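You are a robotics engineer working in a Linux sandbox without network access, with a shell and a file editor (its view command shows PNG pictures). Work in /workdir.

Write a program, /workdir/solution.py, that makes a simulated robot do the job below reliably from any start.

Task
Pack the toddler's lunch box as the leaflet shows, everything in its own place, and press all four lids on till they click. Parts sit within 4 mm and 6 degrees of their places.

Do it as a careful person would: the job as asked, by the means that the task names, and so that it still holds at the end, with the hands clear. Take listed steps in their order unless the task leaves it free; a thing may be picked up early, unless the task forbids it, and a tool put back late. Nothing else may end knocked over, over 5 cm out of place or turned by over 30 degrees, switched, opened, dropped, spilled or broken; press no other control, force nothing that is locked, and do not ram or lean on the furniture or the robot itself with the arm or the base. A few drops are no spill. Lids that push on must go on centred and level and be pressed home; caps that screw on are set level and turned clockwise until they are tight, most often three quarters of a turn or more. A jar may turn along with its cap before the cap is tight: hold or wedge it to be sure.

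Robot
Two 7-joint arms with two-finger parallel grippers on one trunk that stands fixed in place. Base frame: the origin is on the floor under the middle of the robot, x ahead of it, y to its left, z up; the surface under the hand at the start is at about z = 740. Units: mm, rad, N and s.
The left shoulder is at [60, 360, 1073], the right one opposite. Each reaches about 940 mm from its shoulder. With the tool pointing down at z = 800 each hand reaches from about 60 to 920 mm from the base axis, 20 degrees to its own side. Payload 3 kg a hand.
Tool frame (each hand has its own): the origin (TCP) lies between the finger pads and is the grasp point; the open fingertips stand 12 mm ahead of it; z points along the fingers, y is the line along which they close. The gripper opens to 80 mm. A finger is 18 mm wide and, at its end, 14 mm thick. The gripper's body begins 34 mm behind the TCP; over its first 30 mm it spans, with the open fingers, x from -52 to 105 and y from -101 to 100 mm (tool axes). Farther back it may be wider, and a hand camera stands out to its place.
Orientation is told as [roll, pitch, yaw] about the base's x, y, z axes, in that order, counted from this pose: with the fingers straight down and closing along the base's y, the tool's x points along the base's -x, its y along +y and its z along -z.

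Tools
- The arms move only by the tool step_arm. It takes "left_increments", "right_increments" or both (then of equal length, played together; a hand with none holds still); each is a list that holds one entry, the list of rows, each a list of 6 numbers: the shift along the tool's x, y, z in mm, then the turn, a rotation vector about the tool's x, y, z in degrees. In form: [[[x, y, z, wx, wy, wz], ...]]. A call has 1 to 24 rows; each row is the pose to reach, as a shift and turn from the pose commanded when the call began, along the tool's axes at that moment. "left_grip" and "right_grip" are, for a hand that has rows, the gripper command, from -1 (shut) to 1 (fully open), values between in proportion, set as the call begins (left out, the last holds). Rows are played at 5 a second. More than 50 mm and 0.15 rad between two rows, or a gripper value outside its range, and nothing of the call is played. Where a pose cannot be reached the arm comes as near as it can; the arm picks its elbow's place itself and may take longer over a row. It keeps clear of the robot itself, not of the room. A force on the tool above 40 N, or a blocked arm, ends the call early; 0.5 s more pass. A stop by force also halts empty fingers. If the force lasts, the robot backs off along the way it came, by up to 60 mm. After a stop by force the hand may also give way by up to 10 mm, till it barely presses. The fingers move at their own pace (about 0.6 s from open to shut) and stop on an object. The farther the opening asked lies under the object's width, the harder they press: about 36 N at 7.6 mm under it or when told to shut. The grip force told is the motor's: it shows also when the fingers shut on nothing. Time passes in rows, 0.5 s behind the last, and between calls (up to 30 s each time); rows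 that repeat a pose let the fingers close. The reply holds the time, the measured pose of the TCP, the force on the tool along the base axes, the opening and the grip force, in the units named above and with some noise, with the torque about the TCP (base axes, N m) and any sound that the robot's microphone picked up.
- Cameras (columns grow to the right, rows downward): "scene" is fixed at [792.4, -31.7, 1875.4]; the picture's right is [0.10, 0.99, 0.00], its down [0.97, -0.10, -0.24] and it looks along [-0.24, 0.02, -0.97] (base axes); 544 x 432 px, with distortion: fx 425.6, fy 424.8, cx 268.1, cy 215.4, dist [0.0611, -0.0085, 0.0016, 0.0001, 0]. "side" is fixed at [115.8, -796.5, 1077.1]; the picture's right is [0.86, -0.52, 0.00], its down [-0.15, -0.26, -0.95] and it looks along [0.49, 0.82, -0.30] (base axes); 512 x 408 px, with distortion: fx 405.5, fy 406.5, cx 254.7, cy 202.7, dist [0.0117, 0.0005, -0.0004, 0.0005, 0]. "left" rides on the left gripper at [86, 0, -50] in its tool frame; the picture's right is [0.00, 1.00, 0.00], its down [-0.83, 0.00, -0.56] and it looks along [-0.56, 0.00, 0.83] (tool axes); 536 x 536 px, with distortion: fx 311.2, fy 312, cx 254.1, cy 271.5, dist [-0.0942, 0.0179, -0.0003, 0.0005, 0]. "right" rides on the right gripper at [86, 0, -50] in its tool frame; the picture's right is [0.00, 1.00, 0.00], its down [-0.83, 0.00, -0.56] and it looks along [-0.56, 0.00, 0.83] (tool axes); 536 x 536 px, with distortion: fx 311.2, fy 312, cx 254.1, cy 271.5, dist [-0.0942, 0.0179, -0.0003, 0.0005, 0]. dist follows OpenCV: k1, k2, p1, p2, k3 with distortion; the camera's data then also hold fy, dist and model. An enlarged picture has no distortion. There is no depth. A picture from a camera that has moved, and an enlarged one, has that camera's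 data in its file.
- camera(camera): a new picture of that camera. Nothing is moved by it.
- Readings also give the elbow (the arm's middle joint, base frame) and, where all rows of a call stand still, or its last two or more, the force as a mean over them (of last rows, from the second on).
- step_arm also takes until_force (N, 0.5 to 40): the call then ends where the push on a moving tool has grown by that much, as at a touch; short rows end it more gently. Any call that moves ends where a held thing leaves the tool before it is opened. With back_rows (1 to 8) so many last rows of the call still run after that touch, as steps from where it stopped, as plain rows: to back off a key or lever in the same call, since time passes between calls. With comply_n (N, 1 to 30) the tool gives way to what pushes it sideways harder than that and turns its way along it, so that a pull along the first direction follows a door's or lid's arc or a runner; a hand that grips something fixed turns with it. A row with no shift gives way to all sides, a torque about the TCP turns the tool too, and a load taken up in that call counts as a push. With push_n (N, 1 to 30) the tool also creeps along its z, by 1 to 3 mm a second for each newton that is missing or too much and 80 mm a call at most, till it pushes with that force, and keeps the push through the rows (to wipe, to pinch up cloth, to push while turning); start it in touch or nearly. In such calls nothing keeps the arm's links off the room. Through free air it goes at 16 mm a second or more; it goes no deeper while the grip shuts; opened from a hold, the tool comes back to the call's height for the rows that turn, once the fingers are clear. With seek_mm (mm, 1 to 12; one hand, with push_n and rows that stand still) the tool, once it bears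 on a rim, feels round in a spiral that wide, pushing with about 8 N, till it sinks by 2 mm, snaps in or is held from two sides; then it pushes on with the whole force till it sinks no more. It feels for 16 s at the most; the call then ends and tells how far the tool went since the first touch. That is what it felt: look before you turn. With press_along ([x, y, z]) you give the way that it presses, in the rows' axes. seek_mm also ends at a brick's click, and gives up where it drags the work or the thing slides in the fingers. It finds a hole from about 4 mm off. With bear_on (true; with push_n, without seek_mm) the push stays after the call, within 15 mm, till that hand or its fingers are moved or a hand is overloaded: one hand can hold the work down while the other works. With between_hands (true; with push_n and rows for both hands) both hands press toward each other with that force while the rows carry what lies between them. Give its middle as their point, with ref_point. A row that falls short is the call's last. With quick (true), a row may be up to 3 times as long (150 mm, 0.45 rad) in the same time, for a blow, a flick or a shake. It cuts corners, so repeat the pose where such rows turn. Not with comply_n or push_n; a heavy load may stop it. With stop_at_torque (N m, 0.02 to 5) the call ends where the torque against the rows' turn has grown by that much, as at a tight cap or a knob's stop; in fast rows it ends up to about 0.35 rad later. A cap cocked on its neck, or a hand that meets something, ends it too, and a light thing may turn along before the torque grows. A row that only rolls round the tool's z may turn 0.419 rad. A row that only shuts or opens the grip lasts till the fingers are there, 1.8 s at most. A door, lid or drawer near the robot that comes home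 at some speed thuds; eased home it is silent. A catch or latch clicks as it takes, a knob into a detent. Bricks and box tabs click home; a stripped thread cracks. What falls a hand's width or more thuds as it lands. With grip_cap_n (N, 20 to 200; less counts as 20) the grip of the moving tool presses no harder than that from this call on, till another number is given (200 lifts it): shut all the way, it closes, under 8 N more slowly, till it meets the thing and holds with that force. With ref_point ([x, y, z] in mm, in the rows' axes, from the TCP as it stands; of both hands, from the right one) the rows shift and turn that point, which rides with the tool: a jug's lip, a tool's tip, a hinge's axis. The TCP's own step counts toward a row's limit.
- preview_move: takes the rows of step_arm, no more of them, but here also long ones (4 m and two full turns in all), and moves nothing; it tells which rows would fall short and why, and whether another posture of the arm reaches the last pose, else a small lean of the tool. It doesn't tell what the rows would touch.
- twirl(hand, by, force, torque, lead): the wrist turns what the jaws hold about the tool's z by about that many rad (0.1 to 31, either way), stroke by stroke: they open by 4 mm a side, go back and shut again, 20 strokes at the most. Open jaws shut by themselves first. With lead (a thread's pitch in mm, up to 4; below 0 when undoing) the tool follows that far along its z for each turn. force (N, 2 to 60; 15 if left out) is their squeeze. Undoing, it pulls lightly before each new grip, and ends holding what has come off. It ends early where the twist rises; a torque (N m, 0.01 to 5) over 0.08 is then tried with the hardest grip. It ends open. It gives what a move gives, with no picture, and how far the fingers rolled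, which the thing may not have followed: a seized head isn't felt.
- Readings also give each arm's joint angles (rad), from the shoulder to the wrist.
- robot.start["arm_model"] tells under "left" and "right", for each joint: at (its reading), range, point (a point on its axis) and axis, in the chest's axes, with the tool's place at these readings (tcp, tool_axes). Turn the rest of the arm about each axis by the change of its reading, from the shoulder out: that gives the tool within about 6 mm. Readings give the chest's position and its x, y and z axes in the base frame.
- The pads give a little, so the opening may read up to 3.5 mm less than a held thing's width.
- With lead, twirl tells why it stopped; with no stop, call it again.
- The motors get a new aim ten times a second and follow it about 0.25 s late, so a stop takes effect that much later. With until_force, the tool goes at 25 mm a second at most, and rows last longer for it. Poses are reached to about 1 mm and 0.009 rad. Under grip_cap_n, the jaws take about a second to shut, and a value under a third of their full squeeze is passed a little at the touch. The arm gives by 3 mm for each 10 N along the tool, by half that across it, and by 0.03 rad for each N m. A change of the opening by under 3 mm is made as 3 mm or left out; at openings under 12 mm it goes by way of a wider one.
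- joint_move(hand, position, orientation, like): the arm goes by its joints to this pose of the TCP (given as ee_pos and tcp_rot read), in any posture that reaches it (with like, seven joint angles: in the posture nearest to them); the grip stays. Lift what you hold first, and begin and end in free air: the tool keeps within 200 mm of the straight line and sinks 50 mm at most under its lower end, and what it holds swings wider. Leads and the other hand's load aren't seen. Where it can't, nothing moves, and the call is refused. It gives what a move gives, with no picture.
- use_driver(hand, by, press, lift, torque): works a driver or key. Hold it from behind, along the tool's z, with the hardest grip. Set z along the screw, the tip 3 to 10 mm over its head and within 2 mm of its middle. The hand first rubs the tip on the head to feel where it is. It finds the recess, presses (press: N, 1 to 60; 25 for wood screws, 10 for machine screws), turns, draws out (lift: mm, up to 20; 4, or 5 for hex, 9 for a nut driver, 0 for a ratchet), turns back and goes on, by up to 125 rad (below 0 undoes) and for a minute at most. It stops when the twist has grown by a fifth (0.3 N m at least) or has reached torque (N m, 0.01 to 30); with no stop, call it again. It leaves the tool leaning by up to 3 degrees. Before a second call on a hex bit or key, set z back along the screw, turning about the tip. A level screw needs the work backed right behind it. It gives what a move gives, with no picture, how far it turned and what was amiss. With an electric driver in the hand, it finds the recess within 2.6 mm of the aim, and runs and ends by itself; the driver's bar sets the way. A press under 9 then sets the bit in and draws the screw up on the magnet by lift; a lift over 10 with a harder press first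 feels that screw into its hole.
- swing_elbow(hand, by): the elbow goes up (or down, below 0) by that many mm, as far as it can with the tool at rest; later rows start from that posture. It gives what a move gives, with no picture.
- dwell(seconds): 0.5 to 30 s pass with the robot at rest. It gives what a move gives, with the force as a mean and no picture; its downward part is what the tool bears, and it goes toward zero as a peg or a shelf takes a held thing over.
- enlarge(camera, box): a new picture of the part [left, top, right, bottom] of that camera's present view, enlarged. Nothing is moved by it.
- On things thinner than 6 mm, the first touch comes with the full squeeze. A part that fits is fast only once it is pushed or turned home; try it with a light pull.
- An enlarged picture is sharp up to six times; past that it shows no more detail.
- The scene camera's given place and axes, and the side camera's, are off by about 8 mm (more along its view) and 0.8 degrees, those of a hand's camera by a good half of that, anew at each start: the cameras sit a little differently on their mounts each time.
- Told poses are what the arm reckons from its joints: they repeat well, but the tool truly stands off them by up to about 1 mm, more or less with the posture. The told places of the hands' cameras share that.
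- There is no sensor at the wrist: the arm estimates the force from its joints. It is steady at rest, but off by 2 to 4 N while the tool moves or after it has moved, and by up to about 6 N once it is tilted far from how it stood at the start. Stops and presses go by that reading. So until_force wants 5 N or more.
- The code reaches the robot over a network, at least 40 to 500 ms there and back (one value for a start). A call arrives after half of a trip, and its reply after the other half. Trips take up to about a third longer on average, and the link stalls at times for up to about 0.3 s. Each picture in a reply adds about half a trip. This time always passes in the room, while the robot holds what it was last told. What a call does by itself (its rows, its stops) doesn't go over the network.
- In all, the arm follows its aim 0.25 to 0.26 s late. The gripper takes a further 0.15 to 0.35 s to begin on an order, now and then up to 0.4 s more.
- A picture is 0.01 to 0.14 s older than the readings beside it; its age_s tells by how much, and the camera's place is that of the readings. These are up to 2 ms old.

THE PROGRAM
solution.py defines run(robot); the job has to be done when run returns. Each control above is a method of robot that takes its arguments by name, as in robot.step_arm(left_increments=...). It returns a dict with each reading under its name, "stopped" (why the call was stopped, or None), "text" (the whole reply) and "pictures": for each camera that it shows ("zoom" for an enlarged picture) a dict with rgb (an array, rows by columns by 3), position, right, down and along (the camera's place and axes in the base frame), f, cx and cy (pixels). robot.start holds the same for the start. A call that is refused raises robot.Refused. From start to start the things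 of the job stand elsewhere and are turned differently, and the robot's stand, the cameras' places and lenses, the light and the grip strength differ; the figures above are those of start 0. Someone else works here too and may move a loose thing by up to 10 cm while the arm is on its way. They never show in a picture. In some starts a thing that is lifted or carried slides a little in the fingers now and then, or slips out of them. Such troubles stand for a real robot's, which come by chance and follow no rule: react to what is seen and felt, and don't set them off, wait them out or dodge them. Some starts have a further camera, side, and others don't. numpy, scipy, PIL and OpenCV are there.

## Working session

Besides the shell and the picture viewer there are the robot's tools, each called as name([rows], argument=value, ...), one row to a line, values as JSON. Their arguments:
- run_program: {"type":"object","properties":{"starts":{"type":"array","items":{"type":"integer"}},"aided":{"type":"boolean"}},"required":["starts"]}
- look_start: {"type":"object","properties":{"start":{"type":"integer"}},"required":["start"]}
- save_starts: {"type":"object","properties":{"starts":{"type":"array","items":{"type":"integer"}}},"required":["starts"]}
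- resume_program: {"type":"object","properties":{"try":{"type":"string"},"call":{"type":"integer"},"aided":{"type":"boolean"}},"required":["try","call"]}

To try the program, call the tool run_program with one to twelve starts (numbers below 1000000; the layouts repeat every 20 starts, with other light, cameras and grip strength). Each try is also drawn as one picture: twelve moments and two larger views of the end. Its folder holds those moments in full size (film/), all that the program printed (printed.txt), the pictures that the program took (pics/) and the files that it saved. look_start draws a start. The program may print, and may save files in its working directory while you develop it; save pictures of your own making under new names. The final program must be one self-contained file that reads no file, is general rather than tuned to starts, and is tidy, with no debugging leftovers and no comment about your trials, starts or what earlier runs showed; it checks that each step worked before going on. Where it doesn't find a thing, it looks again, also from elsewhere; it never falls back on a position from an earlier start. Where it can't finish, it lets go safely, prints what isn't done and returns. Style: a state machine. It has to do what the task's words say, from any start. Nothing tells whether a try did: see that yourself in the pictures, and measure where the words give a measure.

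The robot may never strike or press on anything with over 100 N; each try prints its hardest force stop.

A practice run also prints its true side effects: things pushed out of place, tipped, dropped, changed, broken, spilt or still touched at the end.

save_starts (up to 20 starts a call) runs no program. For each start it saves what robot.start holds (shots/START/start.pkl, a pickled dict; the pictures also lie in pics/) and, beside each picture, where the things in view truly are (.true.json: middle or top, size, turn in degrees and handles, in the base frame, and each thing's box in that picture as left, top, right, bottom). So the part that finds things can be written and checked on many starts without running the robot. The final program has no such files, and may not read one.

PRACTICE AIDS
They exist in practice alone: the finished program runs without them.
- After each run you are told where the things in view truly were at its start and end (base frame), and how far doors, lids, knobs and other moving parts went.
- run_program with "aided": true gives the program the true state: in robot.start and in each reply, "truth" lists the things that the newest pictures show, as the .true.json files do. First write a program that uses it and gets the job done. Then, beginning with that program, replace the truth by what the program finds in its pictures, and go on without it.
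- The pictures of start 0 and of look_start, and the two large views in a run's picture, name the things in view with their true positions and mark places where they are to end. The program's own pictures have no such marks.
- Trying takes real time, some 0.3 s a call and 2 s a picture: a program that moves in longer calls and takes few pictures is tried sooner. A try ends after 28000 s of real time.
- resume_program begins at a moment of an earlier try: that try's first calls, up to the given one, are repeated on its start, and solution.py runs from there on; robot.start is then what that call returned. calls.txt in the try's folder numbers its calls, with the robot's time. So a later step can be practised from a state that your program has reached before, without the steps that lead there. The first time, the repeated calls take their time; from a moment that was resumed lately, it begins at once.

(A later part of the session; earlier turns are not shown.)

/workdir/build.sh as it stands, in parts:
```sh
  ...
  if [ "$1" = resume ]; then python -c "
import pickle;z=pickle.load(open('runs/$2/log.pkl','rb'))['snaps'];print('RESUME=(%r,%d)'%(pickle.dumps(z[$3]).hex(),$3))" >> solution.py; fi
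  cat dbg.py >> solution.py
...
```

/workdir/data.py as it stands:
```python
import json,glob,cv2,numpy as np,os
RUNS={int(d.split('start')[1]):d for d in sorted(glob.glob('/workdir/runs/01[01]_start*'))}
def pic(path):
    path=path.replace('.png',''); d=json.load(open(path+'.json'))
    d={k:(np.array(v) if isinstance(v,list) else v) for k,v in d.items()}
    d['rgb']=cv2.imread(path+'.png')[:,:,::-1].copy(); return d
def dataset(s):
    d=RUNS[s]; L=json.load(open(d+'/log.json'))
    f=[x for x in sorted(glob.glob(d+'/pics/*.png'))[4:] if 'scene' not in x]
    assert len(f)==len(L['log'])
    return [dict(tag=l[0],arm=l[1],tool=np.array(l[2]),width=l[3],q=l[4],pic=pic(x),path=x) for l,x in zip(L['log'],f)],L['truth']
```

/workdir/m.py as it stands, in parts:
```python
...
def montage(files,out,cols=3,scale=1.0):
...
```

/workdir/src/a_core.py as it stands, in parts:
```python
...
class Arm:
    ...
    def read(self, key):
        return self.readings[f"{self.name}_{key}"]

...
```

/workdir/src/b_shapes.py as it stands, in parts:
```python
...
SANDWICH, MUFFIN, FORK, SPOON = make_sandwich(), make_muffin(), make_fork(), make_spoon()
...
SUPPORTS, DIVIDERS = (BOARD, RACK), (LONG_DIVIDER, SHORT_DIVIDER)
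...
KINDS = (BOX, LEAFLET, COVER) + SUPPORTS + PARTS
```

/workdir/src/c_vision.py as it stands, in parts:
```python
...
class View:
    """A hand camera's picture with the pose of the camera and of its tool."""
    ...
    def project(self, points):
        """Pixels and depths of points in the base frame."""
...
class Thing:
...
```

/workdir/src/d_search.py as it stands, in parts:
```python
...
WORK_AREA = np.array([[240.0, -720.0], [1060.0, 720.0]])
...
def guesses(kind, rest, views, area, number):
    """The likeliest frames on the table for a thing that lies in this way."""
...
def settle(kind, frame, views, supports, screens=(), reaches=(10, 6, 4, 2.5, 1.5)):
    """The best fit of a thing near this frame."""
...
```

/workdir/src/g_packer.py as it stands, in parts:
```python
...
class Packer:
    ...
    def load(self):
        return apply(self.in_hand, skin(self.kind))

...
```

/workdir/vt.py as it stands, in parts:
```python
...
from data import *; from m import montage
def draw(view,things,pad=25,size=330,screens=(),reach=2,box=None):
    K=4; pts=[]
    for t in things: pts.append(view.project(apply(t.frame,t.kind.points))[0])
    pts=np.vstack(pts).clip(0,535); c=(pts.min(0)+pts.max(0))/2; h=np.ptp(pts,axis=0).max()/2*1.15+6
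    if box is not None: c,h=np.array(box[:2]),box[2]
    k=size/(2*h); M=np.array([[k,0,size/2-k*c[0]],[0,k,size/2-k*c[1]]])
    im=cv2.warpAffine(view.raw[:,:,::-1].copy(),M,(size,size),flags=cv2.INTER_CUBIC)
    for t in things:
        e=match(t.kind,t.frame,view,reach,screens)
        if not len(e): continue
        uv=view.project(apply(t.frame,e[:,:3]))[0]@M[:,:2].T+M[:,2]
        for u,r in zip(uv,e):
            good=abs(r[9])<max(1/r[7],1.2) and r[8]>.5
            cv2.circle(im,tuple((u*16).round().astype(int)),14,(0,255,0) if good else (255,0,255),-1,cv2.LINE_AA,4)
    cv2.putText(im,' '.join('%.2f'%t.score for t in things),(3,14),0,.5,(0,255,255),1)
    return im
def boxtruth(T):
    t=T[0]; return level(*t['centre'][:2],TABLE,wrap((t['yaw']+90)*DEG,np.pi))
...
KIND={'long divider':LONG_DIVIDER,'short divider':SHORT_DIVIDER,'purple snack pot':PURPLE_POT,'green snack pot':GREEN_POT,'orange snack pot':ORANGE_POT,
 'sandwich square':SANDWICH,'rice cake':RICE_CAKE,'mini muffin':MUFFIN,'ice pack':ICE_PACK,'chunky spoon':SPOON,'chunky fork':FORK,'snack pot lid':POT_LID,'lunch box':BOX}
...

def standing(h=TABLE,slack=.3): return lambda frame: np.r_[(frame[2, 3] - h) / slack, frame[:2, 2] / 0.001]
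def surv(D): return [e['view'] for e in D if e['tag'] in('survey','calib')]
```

```bash
cd /workdir; head -c 22000 runs/012_start40/printed.txt
```

```text
 mounts [array([ 4.2,  0.5, -0.2, -0.1,  0.4,  0.1]), array([ 3.2, -2.6,  1.1, -0.2,  0. , -0.3])] missing {'sandwich': 1}
FIND long divider #32 t67 cpu27
  plan left c1 at[794.1 332.5 763.9] pick t0 c1 o23 l0.0 g(0,p0) place z776 fall0 
    relocate long divider v35 s0.99 n119 d[-0.7 -0.1  0.1] a0.1 err[ 1.4 -0.6 -0. ] y0.5 t0/0
    close_in long divider v37 s0.92 n110 d[ 0.1  0.  -0. ] a0.1 err[ 1.5 -0.6 -0. ] y0.4 t0/0
    grasp #40 w3.5/29.4
    load_in_hand long divider v43 s0.48 n63 d[ 0.8 -0.  -0.2] a0.2 err[ 0.9 -0.2  0.2] y-0.1 t0/1
    load_in_hand long divider v43 s0.87 n64 d[-0.3 -0.9 -4.3] a3.9 err[-0.3 -1.1 -4. ] y0.2 t4/1
    follow_box lunch box v43 s0.92 n93 d[ 1.6 -0.4 -0.1] a0.2 err[ 1.2  0.2 -0.3] y-0.1 t0/0
    lower #47 d[ 1.5  0.  -1.1] w3.5/28.7
    follow_box lunch box v51 s0.99 n203 d[ 2.   0.4 -0. ] a0.5 err[ 1.2 -0.4 -0.2] y-0.6 t0/0
    check long divider v51 s0.98 n102 d[ 0.7 -0.3  0. ] a0.1 err[1.1 0.1 0. ] y-0.5 t0/0
    CHECK off[ 0.7 -0.3  0. ] TRUE-err[-1.   0.5  0. ] y0.0 t0/0
FIND short divider #51 t127 cpu28
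  plan left c2 at[722.  331.5 764. ] pick t0 c1 o23 l0.0 g(-19,p0) place z776 fall0 
    relocate short divider v53 s0.44 n83 d[-0.5  0.2  0. ] a0.1 err[ 1.5 -0.3 -0. ] y0.4 t0/0
    relocate short divider v55 s0.43 n166 d[-0.4  0.2  0. ] a0.1 err[ 1.6 -0.3 -0. ] y0.4 t0/0
short divider: it is no longer where it was
RECOVER short divider #55 t136 cpu29
FIND short divider #57 t139 cpu29
  plan left c2 at[758.3 331.8 764. ] pick t0 c1 o23 l0.0 g(-19,p0) place z776 fall0 
    relocate short divider v59 s0.47 n83 d[-0.9  0.2 -0.1] a0.1 err[ 1.5  0.  -0. ] y0.3 t0/0
    close_in short divider v61 s0.57 n83 d[ 0.1  0.1 -0. ] a0.1 err[ 1.6  0.1 -0. ] y0.4 t0/0
    grasp #64 w3.5/28.8
    load_in_hand short divider v67 s0.55 n44 d[0.7 0.1 0.1] a0.0 err[ 0.6 -0.9 -0.4] y0.1 t0/0
    load_in_hand short divider v67 s0.68 n44 d[ 2.4 -1.1 -2.5] a1.6 err[ 2.4 -2.2 -3. ] y-0.7 t1/0
    follow_box lunch box v67 s0.64 n141 d[ 2.7 -0.1  0.1] a0.1 err[ 3.9 -0.4 -0. ] y-0.7 t0/0
    lower #71 d[-0.1  0.2 -2.3] w3.5/28.5
    follow_box lunch box v75 s0.99 n229 d[-1.1  1.2 -0.2] a0.6 err[ 1.8 -1.2 -0.3] y-0.1 t0/0
    check short divider v75 s0.71 n64 d[-0.8  0.1  0. ] a0.5 err[ 0.9 -1.1  0. ] y0.5 t0/1
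    CHECK off[-0.8  0.1  0. ] TRUE-err[0. 0. 0.] y0.0 t0/1
FIND short divider #75 t169 cpu30
  plan left c2 at[722.4 331.7 764. ] pick t0 c1 o23 l0.0 g(-19,p0) place z776 fall0 
    relocate short divider v95 s0.45 n83 d[-0.7 -0.1 -0. ] a0.3 err[ 0.8 -0.5 -0. ] y0.2 t0/0
    close_in short divider v97 s0.54 n83 d[ 0.2  0.1 -0. ] a0.0 err[ 1.  -0.4 -0. ] y0.2 t0/0
    grasp #100 w3.5/29.1
    load_in_hand short divider v103 s0.46 n44 d[0.4 0.2 0. ] a0.0 err[ 0.1 -0.2 -0.3] y-0.1 t0/1
    load_in_hand short divider v103 s0.69 n46 d[ 2.4 -0.6 -3.3] a2.1 err[ 2.  -1.  -3.6] y-0.4 t2/1
    follow_box lunch box v103 s0.87 n116 d[-0.6  0.2 -0.1] a0.0 err[ 1.2 -1.  -0.3] y-0.1 t0/0
    lower #107 d[ 0.2 -0.2 -1.8] w3.5/29.2
    follow_box lunch box v111 s0.98 n211 d[-0.6  0.2 -0.1] a0.2 err[ 1.6 -0.8 -0.3] y0.2 t0/0
    check short divider v111 s0.58 n65 d[-0.7  0.2  0. ] a0.2 err[ 0.8 -0.6  0. ] y0.3 t0/0
    CHECK off[-0.7  0.3  0. ] TRUE-err[0. 0. 0.] y0.0 t0/0
FIND orange pot #111 t237 cpu33
  plan right c8 at[ 596.5 -130.3  759.1] pick t0 c0 o69 l0.0 g(0,p0) place z793 fall8 
    relocate orange pot v114 s1.00 n114 d[-0.7 -0.4  0. ] a0.5 err[-0.1  0.3  0.1] y0.0 t0/0
    close_in orange pot v116 s1.00 n113 d[-0.1 -0.  -0.1] a0.1 err[-0.2  0.3  0. ] y0.0 t0/0
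    grasp #119 w48.5/16.5
    load_in_hand orange pot v122 s0.89 n98 d[-0.7  0.4 -0.2] a0.0 err[-1.4 -0.1  0.3] y0.0 t0/1
    load_in_hand orange pot v122 s0.89 n98 d[-0.7  0.5 -0.4] a1.0 err[-1.5 -0.   0.1] y0.0 t1/1
    follow_box lunch box v122 s1.00 n167 d[-2.2  1.6 -0.1] a0.1 err[-0.6  0.8 -0.3] y0.3 t0/0
    lower #126 d[0.2 0.3 0.5] w48.5/17.0
    follow_box lunch box v130 s1.00 n229 d[-0.5  0.1  0.1] a0.0 err[-1.1  1.  -0.1] y0.3 t0/0
    check orange pot v130 s0.71 n111 d[1.1 0.2 0.1] a0.4 err[-1.1  0.7  0.1] y0.0 t0/0
    CHECK off[1.1 0.2 0.1] TRUE-err[-1.5 -0.5  0. ] y0.0 t0/0
FIND green pot #130 t270 cpu34
  plan right c8 at[ 502.  -124.5  758.7] pick t0 c0 o69 l0.0 g(0,p0) place z793 fall8 
    relocate green pot v132 s1.00 n114 d[-0.5 -0.5  0.3] a3.1 err[-0.5 -0.  -0. ] y0.0 t0/0
    close_in green pot v134 s1.00 n113 d[-0.4  0.3 -0.1] a0.1 err[-0.9  0.3 -0.1] y0.0 t0/0
    grasp #137 w48.5/22.5
    load_in_hand green pot v140 s0.86 n98 d[-0.8  0.2  0.1] a0.1 err[-0.9  0.1 -0.3] y0.0 t0/0
    load_in_hand green pot v140 s0.88 n101 d[-0.8  0.2 -0. ] a1.1 err[-0.9  0.1 -0.5] y0.0 t1/0
    follow_box lunch box v140 s1.00 n76 d[ 0.5  0.2 -0. ] a0.0 err[-0.6  1.1 -0.2] y0.3 t0/0
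    lower #144 d[ 0.7 -0.1  0. ] w48.5/22.2
    follow_box lunch box v148 s1.00 n158 d[-0.1 -0.4  0.2] a0.0 err[-0.6  0.7  0. ] y0.3 t0/0
    check green pot v148 s0.77 n111 d[0.9 0.4 0.2] a0.3 err[-0.3  0.6  0.2] y0.0 t0/0
    CHECK off[0.9 0.4 0.2] TRUE-err[-0.5 -0.5  0. ] y0.0 t0/0
FIND purple pot #148 t298 cpu35
  plan right c9 at[ 623.6 -434.8  759. ] pick t0 c0 o69 l0.0 g(0,p0) place z793 fall8 
    relocate purple pot v150 s1.00 n114 d[-0.4  0.5 -0.1] a3.8 err[ 0.2  0.7 -0.1] y0.0 t0/0
    close_in purple pot v152 s1.00 n113 d[-0.   0.3  0.1] a0.2 err[ 0.2  1.  -0. ] y0.0 t0/0
    grasp #155 w48.2/17.4
    load_in_hand purple pot v158 s0.90 n100 d[-0.8 -0.8 -0.1] a0.1 err[-1.3 -0.4 -0.4] y0.0 t0/0
    load_in_hand purple pot v158 s0.88 n103 d[-0.8 -0.8 -0.2] a0.5 err[-1.3 -0.4 -0.5] y0.0 t1/0
    follow_box lunch box v158 s1.00 n46 d[-0.3 -0.3 -0.1] a0.0 err[-0.9  0.4 -0.2] y0.3 t0/0
    lower #162 d[-0.1  0.7 -0. ] w48.2/17.4
    follow_box lunch box v166 s1.00 n119 d[ 0.  -0.   0.1] a0.0 err[-0.9  0.4 -0. ] y0.4 t0/0
    check purple pot v166 s0.86 n111 d[0.1 0.4 0.2] a0.9 err[-0.8 -0.6  0.2] y0.0 t0/0
    CHECK off[0.1 0.4 0.2] TRUE-err[ 0.5 -1.5  0. ] y0.0 t0/0
FIND pot lid #166 t328 cpu36
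  plan right c0 at[ 490.8 -261.6  745.8] pick t0 c0 o76 l0.0 g(0,p0) place z793 fall0 
    relocate pot lid v168 s0.94 n187 d[-0.2  0.2 -0.2] a0.2 err[-27.4 170.6   0.5] y0.0 t0/0
    close_in pot lid v170 s0.93 n188 d[-0.2  0.1  0.1] a0.1 err[-27.6 170.7   0.6] y0.0 t0/0
    grasp #173 w55.5/28.9
    load_in_hand pot lid v176 s0.91 n170 d[-1.   0.1  0.2] a0.5 err[143.1 432.5  52.5] y0.0 t0/0
    load_in_hand pot lid v176 s0.78 n174 d[-1.  -1.6 -2.6] a10.5 err[143.2 430.7  49.7] y0.0 t10/0
    follow_box lunch box v176 s0.99 n98 d[0.3 0.2 0.1] a0.1 err[-0.7  0.7 -0.1] y0.3 t0/0
    lower #180 d[ 0.1 -0.1  0.2] w55.5/28.1
     #184 r [663.3  -0.3 800.3] F[-0.5 -2.3  2.4] w0.0/15.9 row 8 (right hand): the force on the tool changed by as much as  
     #185 r [664.8   0.9 798.9] F[-8.  -3.8 28.7] w0.0/14.9  ['heard: snap']
    follow_box lunch box v188 s1.00 n229 d[0.2 0.1 0.2] a0.1 err[-0.5  0.8  0.1] y0.4 t0/0
    check pot lid v188 s0.92 n174 d[-0.3 -1.  -0.1] a0.1 err[145.2 430.6  37. ] y0.0 t0/0
    CHECK off[ 0.8 -0.8 -0.1] TRUE-err[144.5 430.5  37.1] y0.0 t0/0
FIND pot lid #188 t367 cpu37
  plan right c0 at[ 518.6 -432.1  745.8] pick t0 c0 o76 l0.0 g(0,p0) place z793 fall0 
    relocate pot lid v190 s0.94 n187 d[ 0.1  0.6 -0.3] a2.5 err[0.7 0.4 0.6] y0.0 t0/0
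    close_in pot lid v192 s0.95 n188 d[-0.2  0.2 -0. ] a0.1 err[0.5 0.6 0.5] y0.0 t0/0
    grasp #195 w55.8/29.0
    load_in_hand pot lid v198 s0.90 n170 d[-1.   0.2 -0. ] a0.4 err[-1.1 -0.3  0.6] y0.0 t0/0
    load_in_hand pot lid v198 s0.78 n173 d[-0.9 -0.9 -3.2] a10.8 err[-1.  -1.5 -2.6] y0.0 t11/0
    follow_box lunch box v198 s0.99 n60 d[0.1 0.3 0. ] a0.0 err[-0.4  1.1 -0.1] y0.4 t0/0
    lower #202 d[ 0.1  0.3 -0.3] w55.2/26.9
     #206 r [663.1  69.7 800.3] F[-0.5 -3.5 -0.2] w0.0/22.8 row 10 (right hand): the force on the tool changed by as much as ['heard: snap']
     #207 r [664.9  71.  800.1] F[-2.9 -3.3 26.8] w0.0/22.1  
    follow_box lunch box v210 s1.00 n162 d[ 0.1 -0.2  0. ] a0.1 err[-0.2  0.9 -0.1] y0.4 t0/0
    check pot lid v210 s0.94 n172 d[-0.1 -0.1  0.1] a0.0 err[-1.   0.8  0.2] y0.0 t0/0
    CHECK off[0.8 0.2 0.1] TRUE-err[-1.5 -0.5  0.1] y0.0 t0/0
FIND pot lid #210 t406 cpu38
  plan right c1 at[ 605.5 -231.7  745.6] pick t0 c0 o76 l0.0 g(0,p0) place z793 fall0 
    relocate pot lid v212 s0.94 n187 d[-0.2  0.6 -0. ] a3.2 err[ -58.7 -299.1  -36.4] y0.0 t0/0
    close_in pot lid v214 s0.93 n188 d[-0.3 -0.   0.1] a0.2 err[ -59.  -299.1  -36.3] y0.0 t0/0
    grasp #217 w55.2/28.2
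    load_in_hand pot lid v220 s0.81 n170 d[-1.2 -0.6  0. ] a0.6 err[-4.4 69.3 31.4] y0.0 t1/0
    load_in_hand pot lid v220 s0.81 n172 d[-0.9 -1.4 -3.2] a11.6 err[-4.1 68.6 28.2] y0.0 t12/0
    follow_box lunch box v220 s0.99 n41 d[-0.2 -0.3 -0. ] a0.0 err[-0.4  0.6 -0.2] y0.4 t0/0
    lower #224 d[0.2 0.4 0.4] w55.2/28.2
     #228 r [661.7 137.8 800.5] F[ 0.6 -1.8  2.3] w0.0/22.9 row 8 (right hand): the force on the tool changed by as much as  
     #229 r [664.1 139.8 798.7] F[-2.2 -4.4 27.4] w0.0/22.8  ['heard: snap']
    follow_box lunch box v232 s1.00 n121 d[0.2 0.2 0.2] a0.0 err[-1.3 -0.2  0. ] y0.3 t0/0
    check pot lid v232 s0.93 n170 d[ 0.1  0.3 -0.2] a1.1 err[-2. 70. -0.] y0.0 t0/0
    CHECK off[ 0.2  0.7 -0.2] TRUE-err[-0.5 69.5  0.1] y0.0 t0/0
FIND muffin #232 t445 cpu39
  plan left c27 at[638.3 507.3 765.2] pick t24 c8 o69 l0.0 g(0,p0) place z793 fall18 
    relocate muffin v235 s0.90 n102 d[-0.7 -0.8 -1. ] a16.6 err[ 1.6 -1.5 -0.8] y0.0 t17/20
    close_in muffin v237 s0.84 n113 d[0.2 0.1 0.2] a0.2 err[ 1.7 -1.5 -0.6] y0.0 t17/20
    grasp #240 w41.2/3.6
    load_in_hand muffin v243 s0.52 n101 d[ 1.2 -0.   0.5] a0.2 err[ 2.  -0.4 -1.1] y0.0 t0/4
    load_in_hand muffin v243 s0.76 n90 d[ 6.6 -3.6 -2.9] a6.5 err[ 7.4 -4.  -4.5] y0.0 t6/4
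    follow_box lunch box v243 s0.92 n94 d[ 1.8 -0.9 -0.3] a0.1 err[ 0.6 -1.1 -0.4] y0.2 t0/0
    load_in_hand muffin v246 s0.77 n90 d[ 0.4  0.  -0.1] a0.1 err[ 7.3 -2.4 -4.7] y0.0 t0/3
    load_in_hand muffin v246 s0.78 n89 d[ 0.8 -0.1 -0.4] a0.8 err[ 7.7 -2.5 -5.1] y0.0 t1/3
    follow_box lunch box v246 s1.00 n101 d[-0.1 -0.2 -0.2] a0.0 err[ 0.5 -1.3 -0.3] y0.2 t0/0
    lower #250 d[ 0.5  0.2 -0.3] w41.2/3.6
    follow_box lunch box v254 s1.00 n229 d[ 0.1 -0.1 -0.2] a0.0 err[ 1.5 -1.4 -0.3] y0.2 t0/0
    check muffin v254 s0.88 n62 d[-7.3  2.2 -0.1] a0.1 err[ 0.7 -0.9  0.7] y0.0 t0/0
    CHECK off[-7.3  2.3 -0.1] TRUE-err[ 6.5 -1.5  0.7] y0.0 t0/0
FIND rice cake #254 t485 cpu41
  plan left c34 at[475.1 322.7 747.8] pick t0 c1 o69 l0.0 g(0,p0) place z793 fall32 
    relocate rice cake v256 s0.95 n169 d[0.2 0.3 0. ] a5.4 err[ 1.3  0.  -0.1] y0.0 t0/0
    close_in rice cake v258 s0.75 n169 d[-0.4 -0.1 -0.2] a0.0 err[ 0.9 -0.1 -0.3] y0.0 t0/0
     #261 l [474.7 323.  756.9] F[-1.1 -1.1  0.5] w35.8/12.9 row 3 (left hand): the held thing left the tool; the commanded p 
    grasp #261 w35.8/12.9
rice cake: it slipped out of the fingers
RECOVER rice cake #263 t501 cpu42
FIND rice cake #265 t505 cpu42
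  plan left c96 at[939.  373.3 748. ] pick t40 c16 o69 l0.0 g(5,p40) place z767 fall0 VIA [600.  320.  750.2]
    relocate rice cake v268 s1.00 n168 d[-0.3  0.6 -0.1] a1.8 err[ 1.6 -0.  -0. ] y0.0 t0/0
    close_in rice cake v270 s0.97 n168 d[-0.   0.1  0.1] a0.1 err[1.6 0.  0.1] y0.0 t0/0
    grasp #273 w42.0/3.5
     #276 l [604.1 316.2 786.7] F[1.8 0.8 3.3] w42.0/2.8 row 7 (left hand): the force on the tool passed its limit at 40  ['stops so far: 1, the hardest at 40 N']
rice cake: the left hand was stopped on its way: stopped in row 7 (left hand): the force on the tool passed its limit at 40 N (the readings are from after the stop); the commanded pose is now the measured one
RECOVER rice cake #276 t528 cpu42
     #277 l [604.2 316.4 785.7] F[-1.9  0.7 20.9] w41.8/2.3  ['stops so far: 1, the hardest at 40 N']
    load_in_hand rice cake v278 s0.65 n119 d[ 0.8 -1.5 -0.3] a0.1 err[ 0.5 -1.4 -1.7] y0.0 t1/6
    load_in_hand rice cake v278 s0.73 n102 d[ 2.6 -0.8 -5.8] a5.9 err[ 2.3 -0.8 -7.2] y0.0 t6/6
     #279 l [604.2 316.5 785.8] F[ 2.6 -1.8 19.7] w42.0/2.6  ['stops so far: 1, the hardest at 40 N']
     #280 l [604.2 316.8 786.2] F[ 4.3 -4.2 18.2] w41.8/2.3  ['stops so far: 1, the hardest at 40 N']
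     #281 l [604.2 317.1 786.6] F[-0.8 -0.5  4.3] w42.0/2.9 row 2 (left hand): the force on the tool changed by as much as w ['stops so far: 1, the hardest at 40 N']
rice cake: it does not go down into its place
RECOVER rice cake #281 t534 cpu42
     #282 l [604.6 317.2 785.7] F[-5.4  0.7 23.2] w41.5/2.1  ['stops so far: 1, the hardest at 40 N']
    load_in_hand rice cake v283 s0.64 n119 d[ 0.1 -0.3  0. ] a0.0 err[ 1.  -1.9 -1.7] y0.0 t0/5
    load_in_hand rice cake v283 s0.64 n110 d[ 0.6 -0.3 -5.5] a2.3 err[ 1.5 -2.  -7.2] y0.0 t2/5
     #284 l [604.7 317.1 785.8] F[ 0.  -1.4 21.2] w41.8/2.8  ['stops so far: 1, the hardest at 40 N']
     #285 l [604.3 317.1 785.9] F[ 6.1 -2.2 20.5] w42.2/3.7  ['stops so far: 1, the hardest at 40 N']
     #286 l [604.4 317.3 786.3] F[-0.8  0.3  4.9] w42.0/3.5 row 2 (left hand): the force on the tool changed by as much as w ['stops so far: 1, the hardest at 40 N']
rice cake: it does not go down into its place
RECOVER rice cake #286 t540 cpu43
     #287 l [604.8 317.1 785.5] F[-3.  -1.2 23.1] w41.5/2.5  ['stops so far: 1, the hardest at 40 N']
    load_in_hand rice cake v288 s0.65 n119 d[-0.3  0.1  0. ] a0.0 err[ 0.9 -2.  -1.9] y0.0 t1/4
    load_in_hand rice cake v288 s0.67 n110 d[ 0.7  0.3 -5.9] a2.6 err[ 1.9 -1.7 -7.8] y0.0 t3/4
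     #289 l [604.5 317.4 785.8] F[ 3.8 -0.7 21.8] w42.0/3.5  ['stops so far: 1, the hardest at 40 N']
     #290 l [604.3 317.2 785.8] F[ 7.8 -1.4 21.1] w42.5/4.7  ['stops so far: 1, the hardest at 40 N']
     #291 l [605.4 316.7 786.3] F[ 2.1 -0.5  6.7] w41.8/2.4 row 2 (left hand): the force on the tool changed by as much as w ['stops so far: 1, the hardest at 40 N']
rice cake: it does not go down into its place
RECOVER rice cake #291 t545 cpu43
     #292 l [605.4 316.6 785.5] F[ 0.7 -1.7 24.5] w41.8/3.0  ['stops so far: 1, the hardest at 40 N']
    load_in_hand rice cake v293 s0.66 n120 d[-0.   0.1  0. ] a0.0 err[ 0.5 -1.3 -1.8] y0.0 t1/5
    load_in_hand rice cake v293 s0.68 n111 d[ 0.9  0.5 -5.8] a0.7 err[ 1.4 -0.9 -7.7] y0.0 t1/5
     #294 l [605.5 316.9 786. ] F[ 5.7 -6.9 21. ] w42.0/3.2  ['stops so far: 1, the hardest at 40 N']
     #295 l [603.2 318.4 785.9] F[ 8.7 -5.8 21.2] w42.2/4.4  ['stops so far: 1, the hardest at 40 N']
     #296 l [604.3 317.8 786.2] F[ 0.4 -2.3  8.4] w41.8/2.6 row 2 (left hand): the force on the tool changed by as much as w ['stops so far: 1, the hardest at 40 N']
rice cake: it does not go down into its place
RECOVER rice cake #296 t551 cpu43
     #297 l [604.8 318.  785.6] F[-4.  -2.3 27.6] w41.5/2.0  ['stops so far: 1, the hardest at 40 N']
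    load_in_hand rice cake v298 s0.62 n119 d[-0.2 -0.1 -0. ] a0.0 err[ 0.7 -2.1 -1.7] y0.0 t1/5
    load_in_hand rice cake v298 s0.65 n112 d[ 0.7 -0.2 -7.6] a3.5 err[ 1.6 -2.1 -9.3] y0.0 t4/5
     #299 l [604.7 318.  786.1] F[ 1.1 -1.4 23.9] w42.0/2.7  ['stops so far: 1, the hardest at 40 N']
     #300 l [604.3 318.2 786.1] F[ 3.3 -2.  25. ] w42.2/3.6  ['stops so far: 1, the hardest at 40 N']
     #301 l [605.6 318.7 786.2] F[ 0.1 -1.3  7.8] w42.0/2.5 row 2 (left hand): the force on the tool changed by as much as w ['stops so far: 1, the hardest at 40 N']
rice cake: it does not go down into its place
Not done: rice cake, sandwich, rice cake, sandwich, fork, spoon, ice pack, box lid
END #301 t557 cpu43
```

View /workdir/runs/012_start40/film.png

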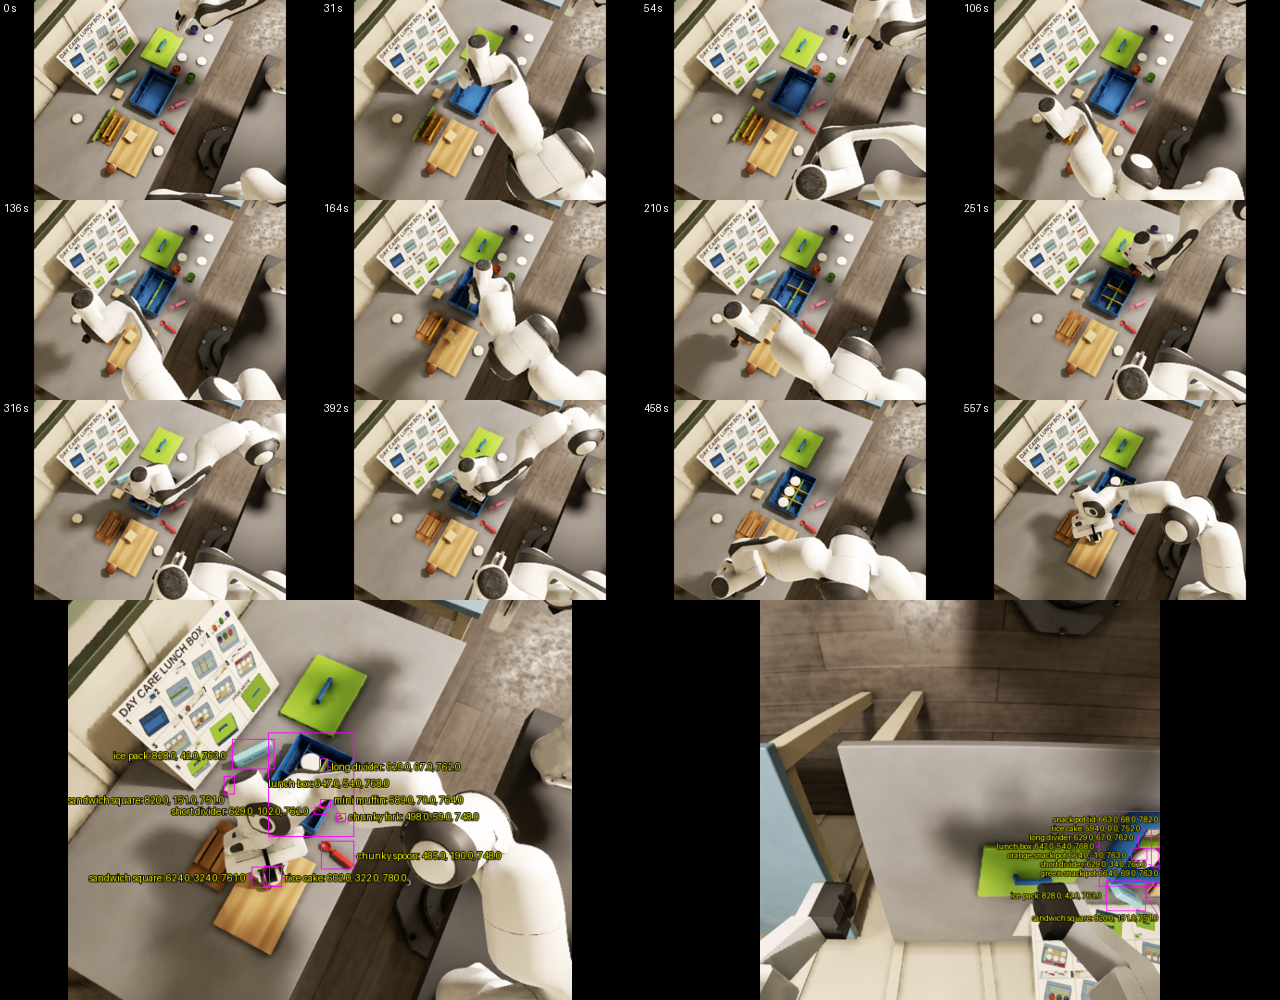

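```bash
cd /workdir; ls runs/012_start40/pics | head -30 | tr '\n' ' '; sed -n 255,266p runs/012_start40/calls.txt
cat > lg.py <<'EOF'
import glob,pickle,os,time,sys
exec(''.join(open(f).read() for f in sorted(glob.glob('/workdir/src/*.py'))))
from data import pic; from m import montage
np.set_printoptions(precision=1,suppress=True,linewidth=200)
_s=open('/workdir/vt.py').read(); exec(_s[_s.index('def draw'):_s.index('def boxtruth')]); exec(_s[_s.index('KIND={'):_s.index('def standing')])
N={k.name:k for k in KINDS}
class Log:
    def __init__(s,d):
        s.d=glob.glob('/workdir/runs/'+d+'*')[0]; z=pickle.load(open(s.d+'/log.pkl','rb'))
        s.V={v['n']:v for v in z['views']}; s.fits=z['fits']; s.snaps=z['snaps']; s.cal=None
        if s.snaps: s.cal=dict(zip(('left','right'),s.snaps[min(s.snaps)]['arms']))
        f=sorted(glob.glob(s.d+'/pics/*.png'),key=lambda x:int(os.path.basename(x).split('_')[0])); f=[x for x in f if not os.path.basename(x).startswith('000')]
        s.files=dict(zip(sorted(s.V),f[-len(s.V):]))
    def view(s,n):
        v=s.V[n]; m,b=s.cal[v['arm']] if s.cal else (v['mount'],v['balance'])
        w=View(pic(s.files[n]),v['tool'],v['opening'],m,b); w.n=n; return w
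    def things(s,n): return [Thing(N[k],f) for k,f,p in s.V[n]['things']]
    def true(s,n,kind,near=None):
        c=[t for t in s.V[n]['truth'] if KIND.get(t['name']) is kind]
        if near is not None: c=[min(c,key=lambda t:np.linalg.norm(near-t['centre']))]
        return c
    def survey(s): return [s.view(n) for n,v in s.V.items() if v['state']=='survey']
EOF
cat > u1.py <<'EOF'
from lg import *
L=Log('012_start40'); ims=[]
for who,k,f0,f1,sc,vs in L.fits:
    if who=='load_in_hand' and vs[0] in(43,67,122,176,243) or who=='relocate' and vs==[53] or who=='check' and vs==[111]:
        ims.append(draw(L.view(vs[0]),[Thing(N[k],f1,sc)],size=400))
montage(ims,'a.png',4)
V=L.survey(); print([ (a,b[1]*100) for a,b in L.cal.items()])
montage([v.raw[:,:,::-1] for v in V[:4]]+[v.image[:,:,::-1].clip(0,255).astype(np.uint8) for v in V[:4]],'b.png',4,.75)
EOF
python u1.py
```

```text
000_left.json 000_left.png 000_right.json 000_right.png 000_scene.json 000_scene.png 000_side.json 000_side.png 004_left.json 004_left.png 006_left.json 006_left.png 009_left.json 009_left.png 011_left.json 011_left.png 014_left.json 014_left.png 016_left.json 016_left.png 019_left.json 019_left.png 021_left.json 021_left.png 025_right.json 025_right.png 028_right.json 028_right.png 030_right.json 030_right.png 255 489.4 s step_arm
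256 489.6 s camera
257 491.4 s step_arm
258 491.6 s camera
259 492.9 s step_arm
260 494.7 s step_arm
261 496.5 s step_arm
262 497.6 s step_arm
263 501.3 s step_arm
264 503.0 s step_arm
265 504.6 s step_arm
266 510.4 s step_arm
[('left', array([108.7, 100.3,  91. ])), ('right', array([111.8,  99.3,  88.8]))]
```

View /workdir/a.png

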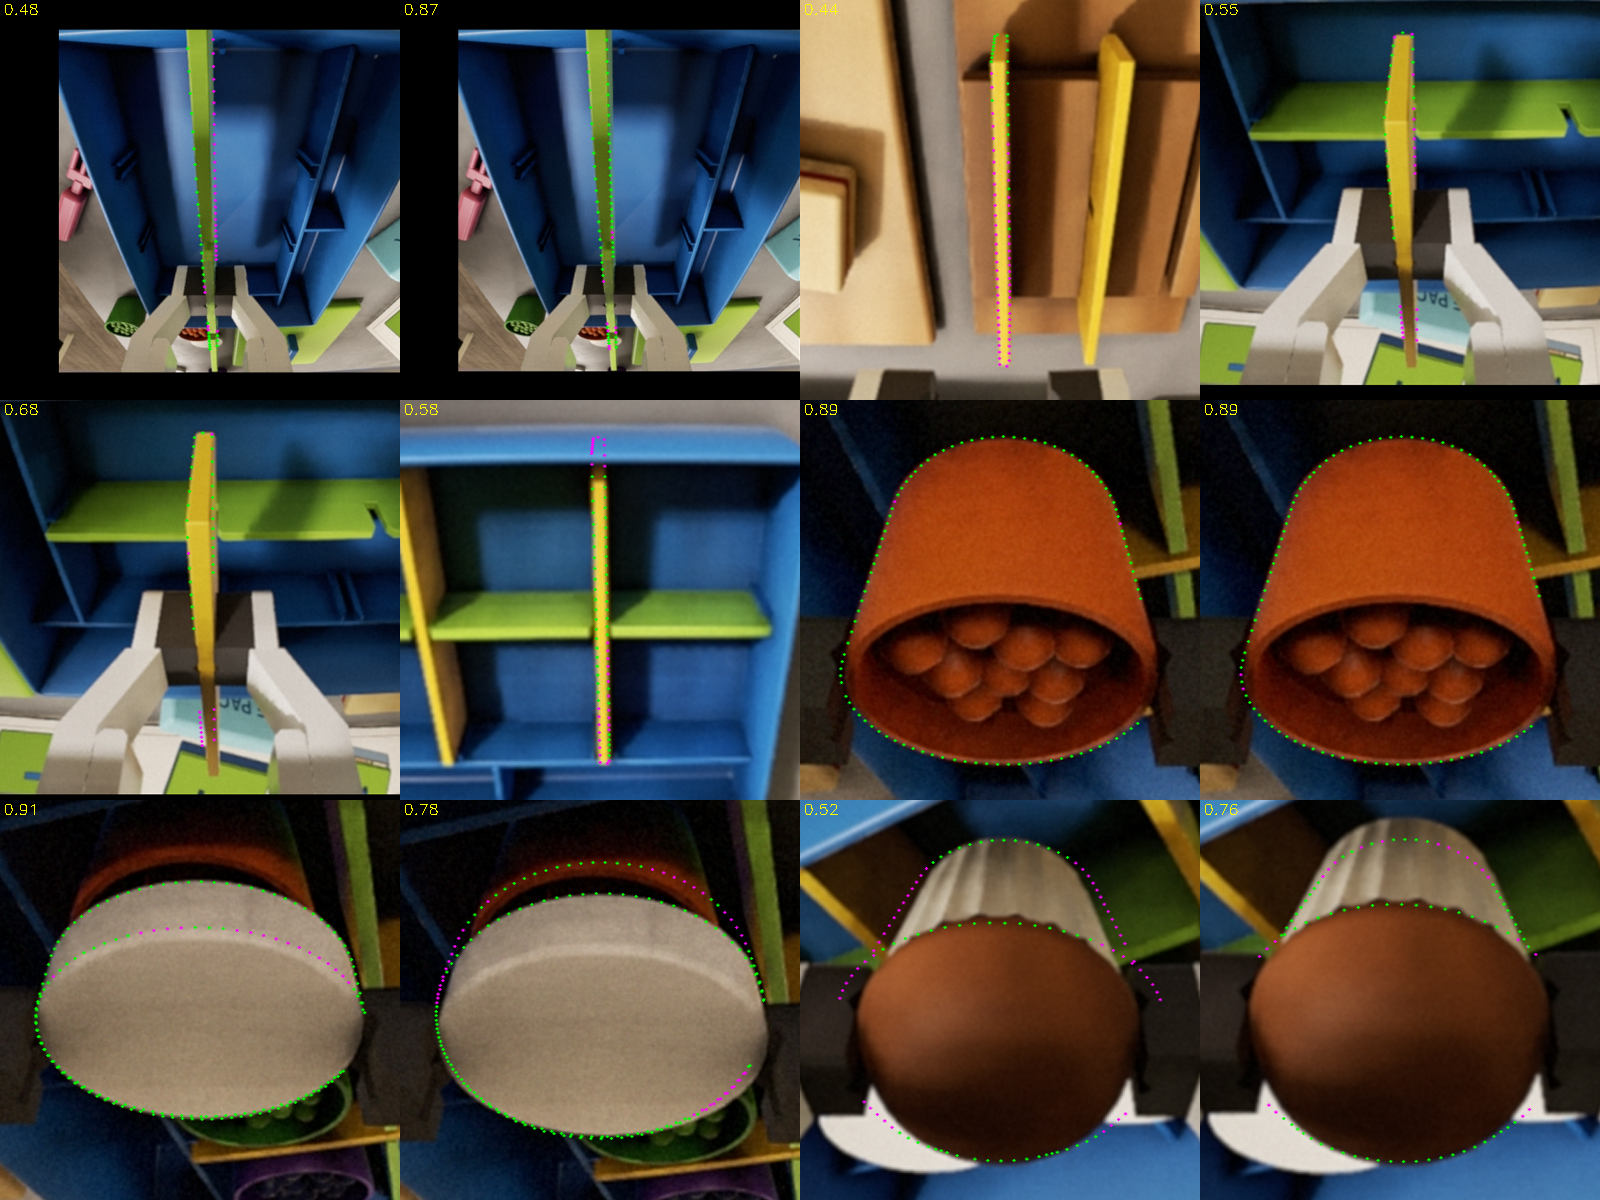

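View /workdir/b.png

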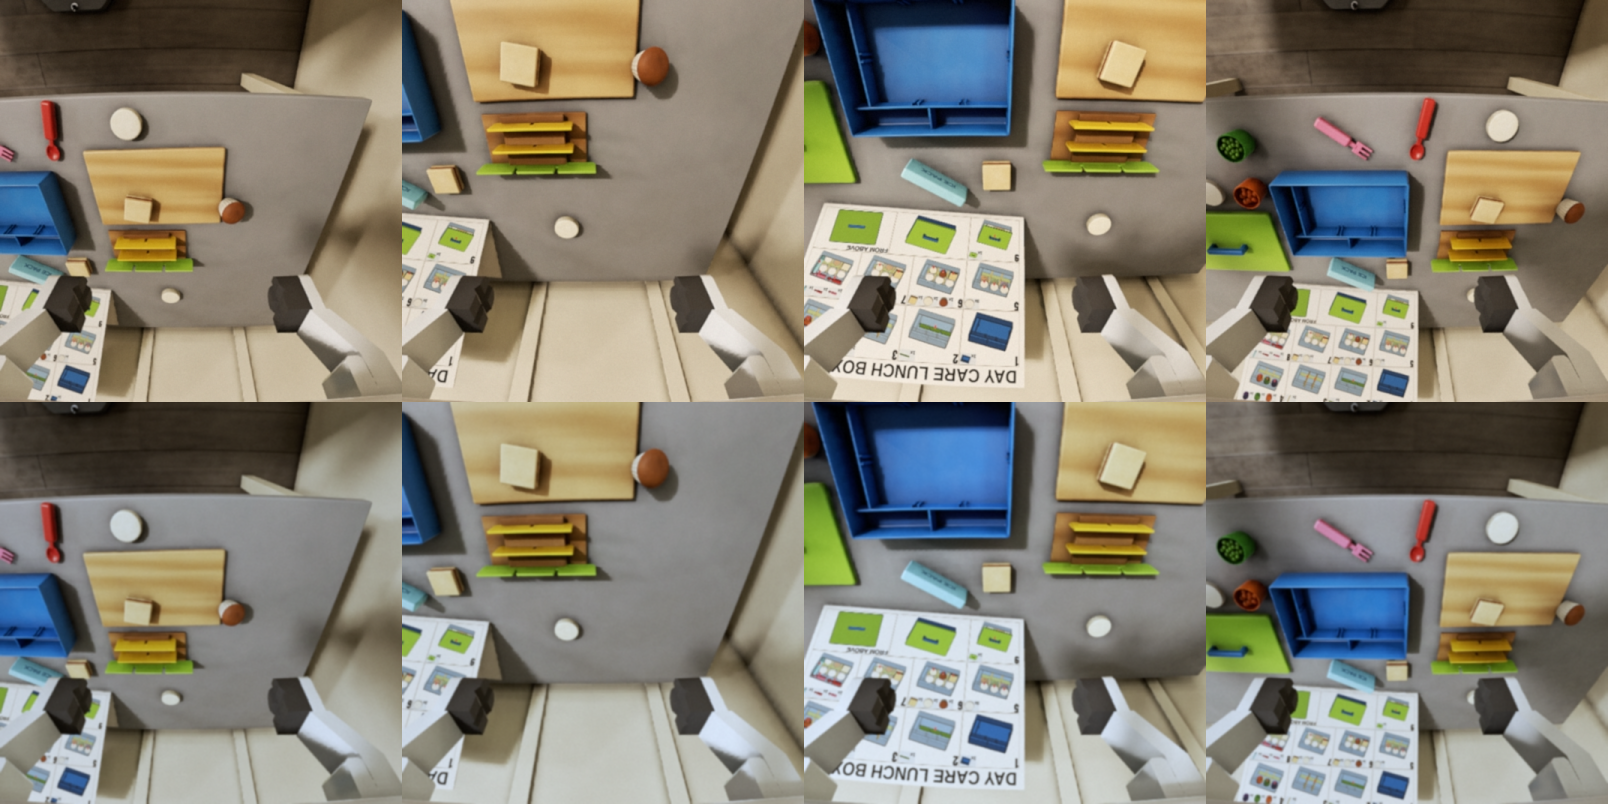

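```bash
cd /workdir; cat > u2.py <<'EOF'
from lg import *
L=Log('012_start40'); V=L.survey(); W=L.things(35)
sup=[t for t in W if t.kind in SUPPORTS]
for f in guesses(SANDWICH,np.eye(4),V,WORK_AREA,20):
    t=settle(SANDWICH,f,V,sup); print(f[:2,3],t.middle,'%.2f %.2f'%(t.score,t.trust))
def hsv(v,p):
    px=v.project(np.array([p],float))[0][0].round().astype(int); return v.hsv[px[1],px[0]]*[1,100,100]
for v in V[:4]: print('bread',hsv(v,[634,326,772]),'wood',hsv(v,[580,360,750]),hsv(v,[620,400,750]),'ydiv',hsv(v,[720,332,782]),'rack',hsv(v,[738,265,746]))
v=L.view(53); print([hsv(v,[720,y,782]) for y in (280,320,360,390)])
EOF
python u2.py; python - <<'EOF'
import json
print([(t['name'],t['size']) for t in json.load(open('/workdir/shots/0/pics/000_scene.true.json'))['things']])
EOF
```

```text
[825. 153.] [819.8 152.4 751.1] 0.62 0.55
[294. 234.] [294.2 244.2 751. ] 0.33 0.24
[936. 372.] [930.9 376.4 751.1] 0.30 0.27
[ 489. -261.] [ 490.3 -263.   750.9] 0.24 0.21
[543. 261.] [543.7 258.3 761. ] 0.30 0.26
[ 606. -231.] [ 604.5 -230.9  751. ] 0.27 0.24
[ 516. -432.] [ 518.1 -430.9  751. ] 0.21 0.18
[543. 456.] [540.2 458.5 761. ] 0.26 0.23
[474. 321.] [478.  319.3 751. ] 0.23 0.20
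[654. 264.] [656.9 262.7 760.8] 0.42 0.38
[918. -48.] [927.1 -51.7 751.1] 0.26 0.23
[603. 264.] [604.  261.5 760.9] 0.17 0.15
[543. 321.] [543.  328.3 761. ] 0.20 0.18
[933.  96.] [937.3  95.3 751. ] 0.27 0.24
[651. 324.] [655.5 324.4 761. ] 0.32 0.28
[933. 183.] [946.4 184.1 751. ] 0.34 0.30
[ 906. -195.] [ 915.1 -186.7  751.1] 0.39 0.34
[654. 396.] [654.3 390.8 761. ] 0.29 0.26
[573. 261.] [574.2 260.2 760.9] 0.27 0.23
[ 456. -594.] [ 452.3 -592.5  751. ] 0.28 0.23
bread [55.4 17.9 77.2] wood [40.8 49.7 67. ] [46.1 36.4 72.1] ydiv [52.2 72.6 75.4] rack [48.9 84.3 68.7]
bread [55.2 16.8 79.2] wood [41.9 41.7 71.4] [45.7 32.5 75.5] ydiv [53.9 71.2 79.8] rack [31.4 64.7 48.3]
bread [53.2 19.3 82.6] wood [41.  48.4 72.6] [46.  34.7 77.6] ydiv [53.4 76.  82. ] rack [30.2 63.5 52.4]
bread [53.  20.4 77.6] wood [41.5 48.9 69.6] [45.8 36.3 73.7] ydiv [44.4 84.6 59.7] rack [30.9 69.5 45.8]
[array([57.4, 27.6, 74.6]), array([48.7, 55.6, 78.5]), array([52.2, 53.7, 83.6]), array([55.2, 60.4, 84. ])]
[('lunch box', [238.0, 172.0, 56.0]), ('long divider', [201.0, 4.0, 36.0]), ('short divider', [128.0, 4.0, 36.0]), ('short divider', [128.0, 4.0, 36.0]), ('purple snack pot', [50.0, 50.0, 38.0]), ('green snack pot', [50.0, 50.0, 38.0]), ('orange snack pot', [50.0, 50.0, 38.0]), ('sandwich square', [50.0, 50.0, 22.0]), ('rice cake', [50.0, 50.0, 16.0]), ('sandwich square', [50.0, 50.0, 22.0]), ('rice cake', [50.0, 50.0, 16.0]), ('mini muffin', [50.0, 50.0, 41.0]), ('ice pack', [118.0, 20.0, 46.0]), ('chunky spoon', [105.0, 23.0, 16.0]), ('chunky fork', [104.0, 22.0, 16.0]), ('snack pot lid', [57.0, 57.0, 11.0])]
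```

```bash
cd /workdir; ls -l --time-style=full-iso runs/012_start40 runs/011_start2[0-4]/printed.txt runs/010*/printed.txt | cut -c24-; ls -l --time-style=full-iso runs/012_start40/pics | sed -n '2p;20p;60p;$p' | cut -c24-; ls runs/012_start40/pics/*.png | wc -l; du -sh runs; df -h /workdir | tail -1
```

```text
t    0 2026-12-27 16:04:04.530724126 +0000 runs/010_start26/printed.txt
t    0 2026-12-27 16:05:40.604776108 +0000 runs/011_start20/printed.txt
t    0 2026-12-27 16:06:22.480560434 +0000 runs/011_start21/printed.txt
t   38 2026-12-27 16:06:12.400777271 +0000 runs/011_start22/printed.txt
t    0 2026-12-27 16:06:00.552774711 +0000 runs/011_start23/printed.txt
t    0 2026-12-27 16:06:00.199864272 +0000 runs/011_start24/printed.txt



t    6027 1970-01-01 00:00:00.000000000 +0000 calls.txt
t    4096 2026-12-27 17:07:38.980912012 +0000 film
t 1479663 1970-01-01 00:00:00.000000000 +0000 film.png
t  474576 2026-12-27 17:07:18.560911266 +0000 log.pkl
t    4096 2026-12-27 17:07:16.345666336 +0000 pics
t   15464 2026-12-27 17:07:18.552911265 +0000 printed.txt
t   76410 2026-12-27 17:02:28.645598494 +0000 solution.py
t    270 1970-01-01 00:00:00.000000000 +0000 000_left.json
t    276 1970-01-01 00:00:00.000000000 +0000 016_left.json
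t    270 1970-01-01 00:00:00.000000000 +0000 096_left.json
t 353995 1970-01-01 00:00:00.000000000 +0000 337_left.png
79
327M	runs
/dev/vda        252G  1.8G   80G   3% /
```

save_starts(starts=[100,101,102,103,104,105,106,107,108,109,110,111,112,113,114,115,116,117,118,119])

```text
shots/100: start.pkl, pics/000_scene.true.json, pics/000_right.true.json, pics/000_left.true.json, pics/000_side.true.json
shots/101: start.pkl, pics/000_scene.true.json, pics/000_right.true.json, pics/000_left.true.json, pics/000_side.true.json
shots/102: start.pkl, pics/000_scene.true.json, pics/000_right.true.json, pics/000_left.true.json, pics/000_side.true.json
shots/103: start.pkl, pics/000_scene.true.json, pics/000_right.true.json, pics/000_left.true.json, pics/000_side.true.json
shots/104: start.pkl, pics/000_scene.true.json, pics/000_right.true.json, pics/000_left.true.json, pics/000_side.true.json
shots/105: start.pkl, pics/000_scene.true.json, pics/000_right.true.json, pics/000_left.true.json, pics/000_side.true.json
shots/106: start.pkl, pics/000_scene.true.json, pics/000_right.true.json, pics/000_left.true.json, pics/000_side.true.json
shots/107: start.pkl, pics/000_scene.true.json, pics/000_right.true.json, pics/000_left.true.json, pics/000_side.true.json
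shots/108: start.pkl, pics/000_scene.true.json, pics/000_right.true.json, pics/000_left.true.json, pics/000_side.true.json
shots/109: start.pkl, pics/000_scene.true.json, pics/000_right.true.json, pics/000_left.true.json, pics/000_side.true.json
shots/110: start.pkl, pics/000_scene.true.json, pics/000_right.true.json, pics/000_left.true.json, pics/000_side.true.json
shots/111: start.pkl, pics/000_scene.true.json, pics/000_right.true.json, pics/000_left.true.json, pics/000_side.true.json
shots/112: start.pkl, pics/000_scene.true.json, pics/000_right.true.json, pics/000_left.true.json, pics/000_side.true.json
shots/113: start.pkl, pics/000_scene.true.json, pics/000_right.true.json, pics/000_left.true.json, pics/000_side.true.json
shots/114: start.pkl, pics/000_scene.true.json, pics/000_right.true.json, pics/000_left.true.json, pics/000_side.true.json
shots/115: start.pkl, pics/000_scene.true.json, pics/000_right.true.json, pics/000_left.true.json, pics/000_side.true.json
shots/116: start.pkl, pics/000_scene.true.json, pics/000_right.true.json, pics/000_left.true.json, pics/000_side.true.json
shots/117: start.pkl, pics/000_scene.true.json, pics/000_right.true.json, pics/000_left.true.json, pics/000_side.true.json
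shots/118: start.pkl, pics/000_scene.true.json, pics/000_right.true.json, pics/000_left.true.json, pics/000_side.true.json
shots/119: start.pkl, pics/000_scene.true.json, pics/000_right.true.json, pics/000_left.true.json, pics/000_side.true.json
```

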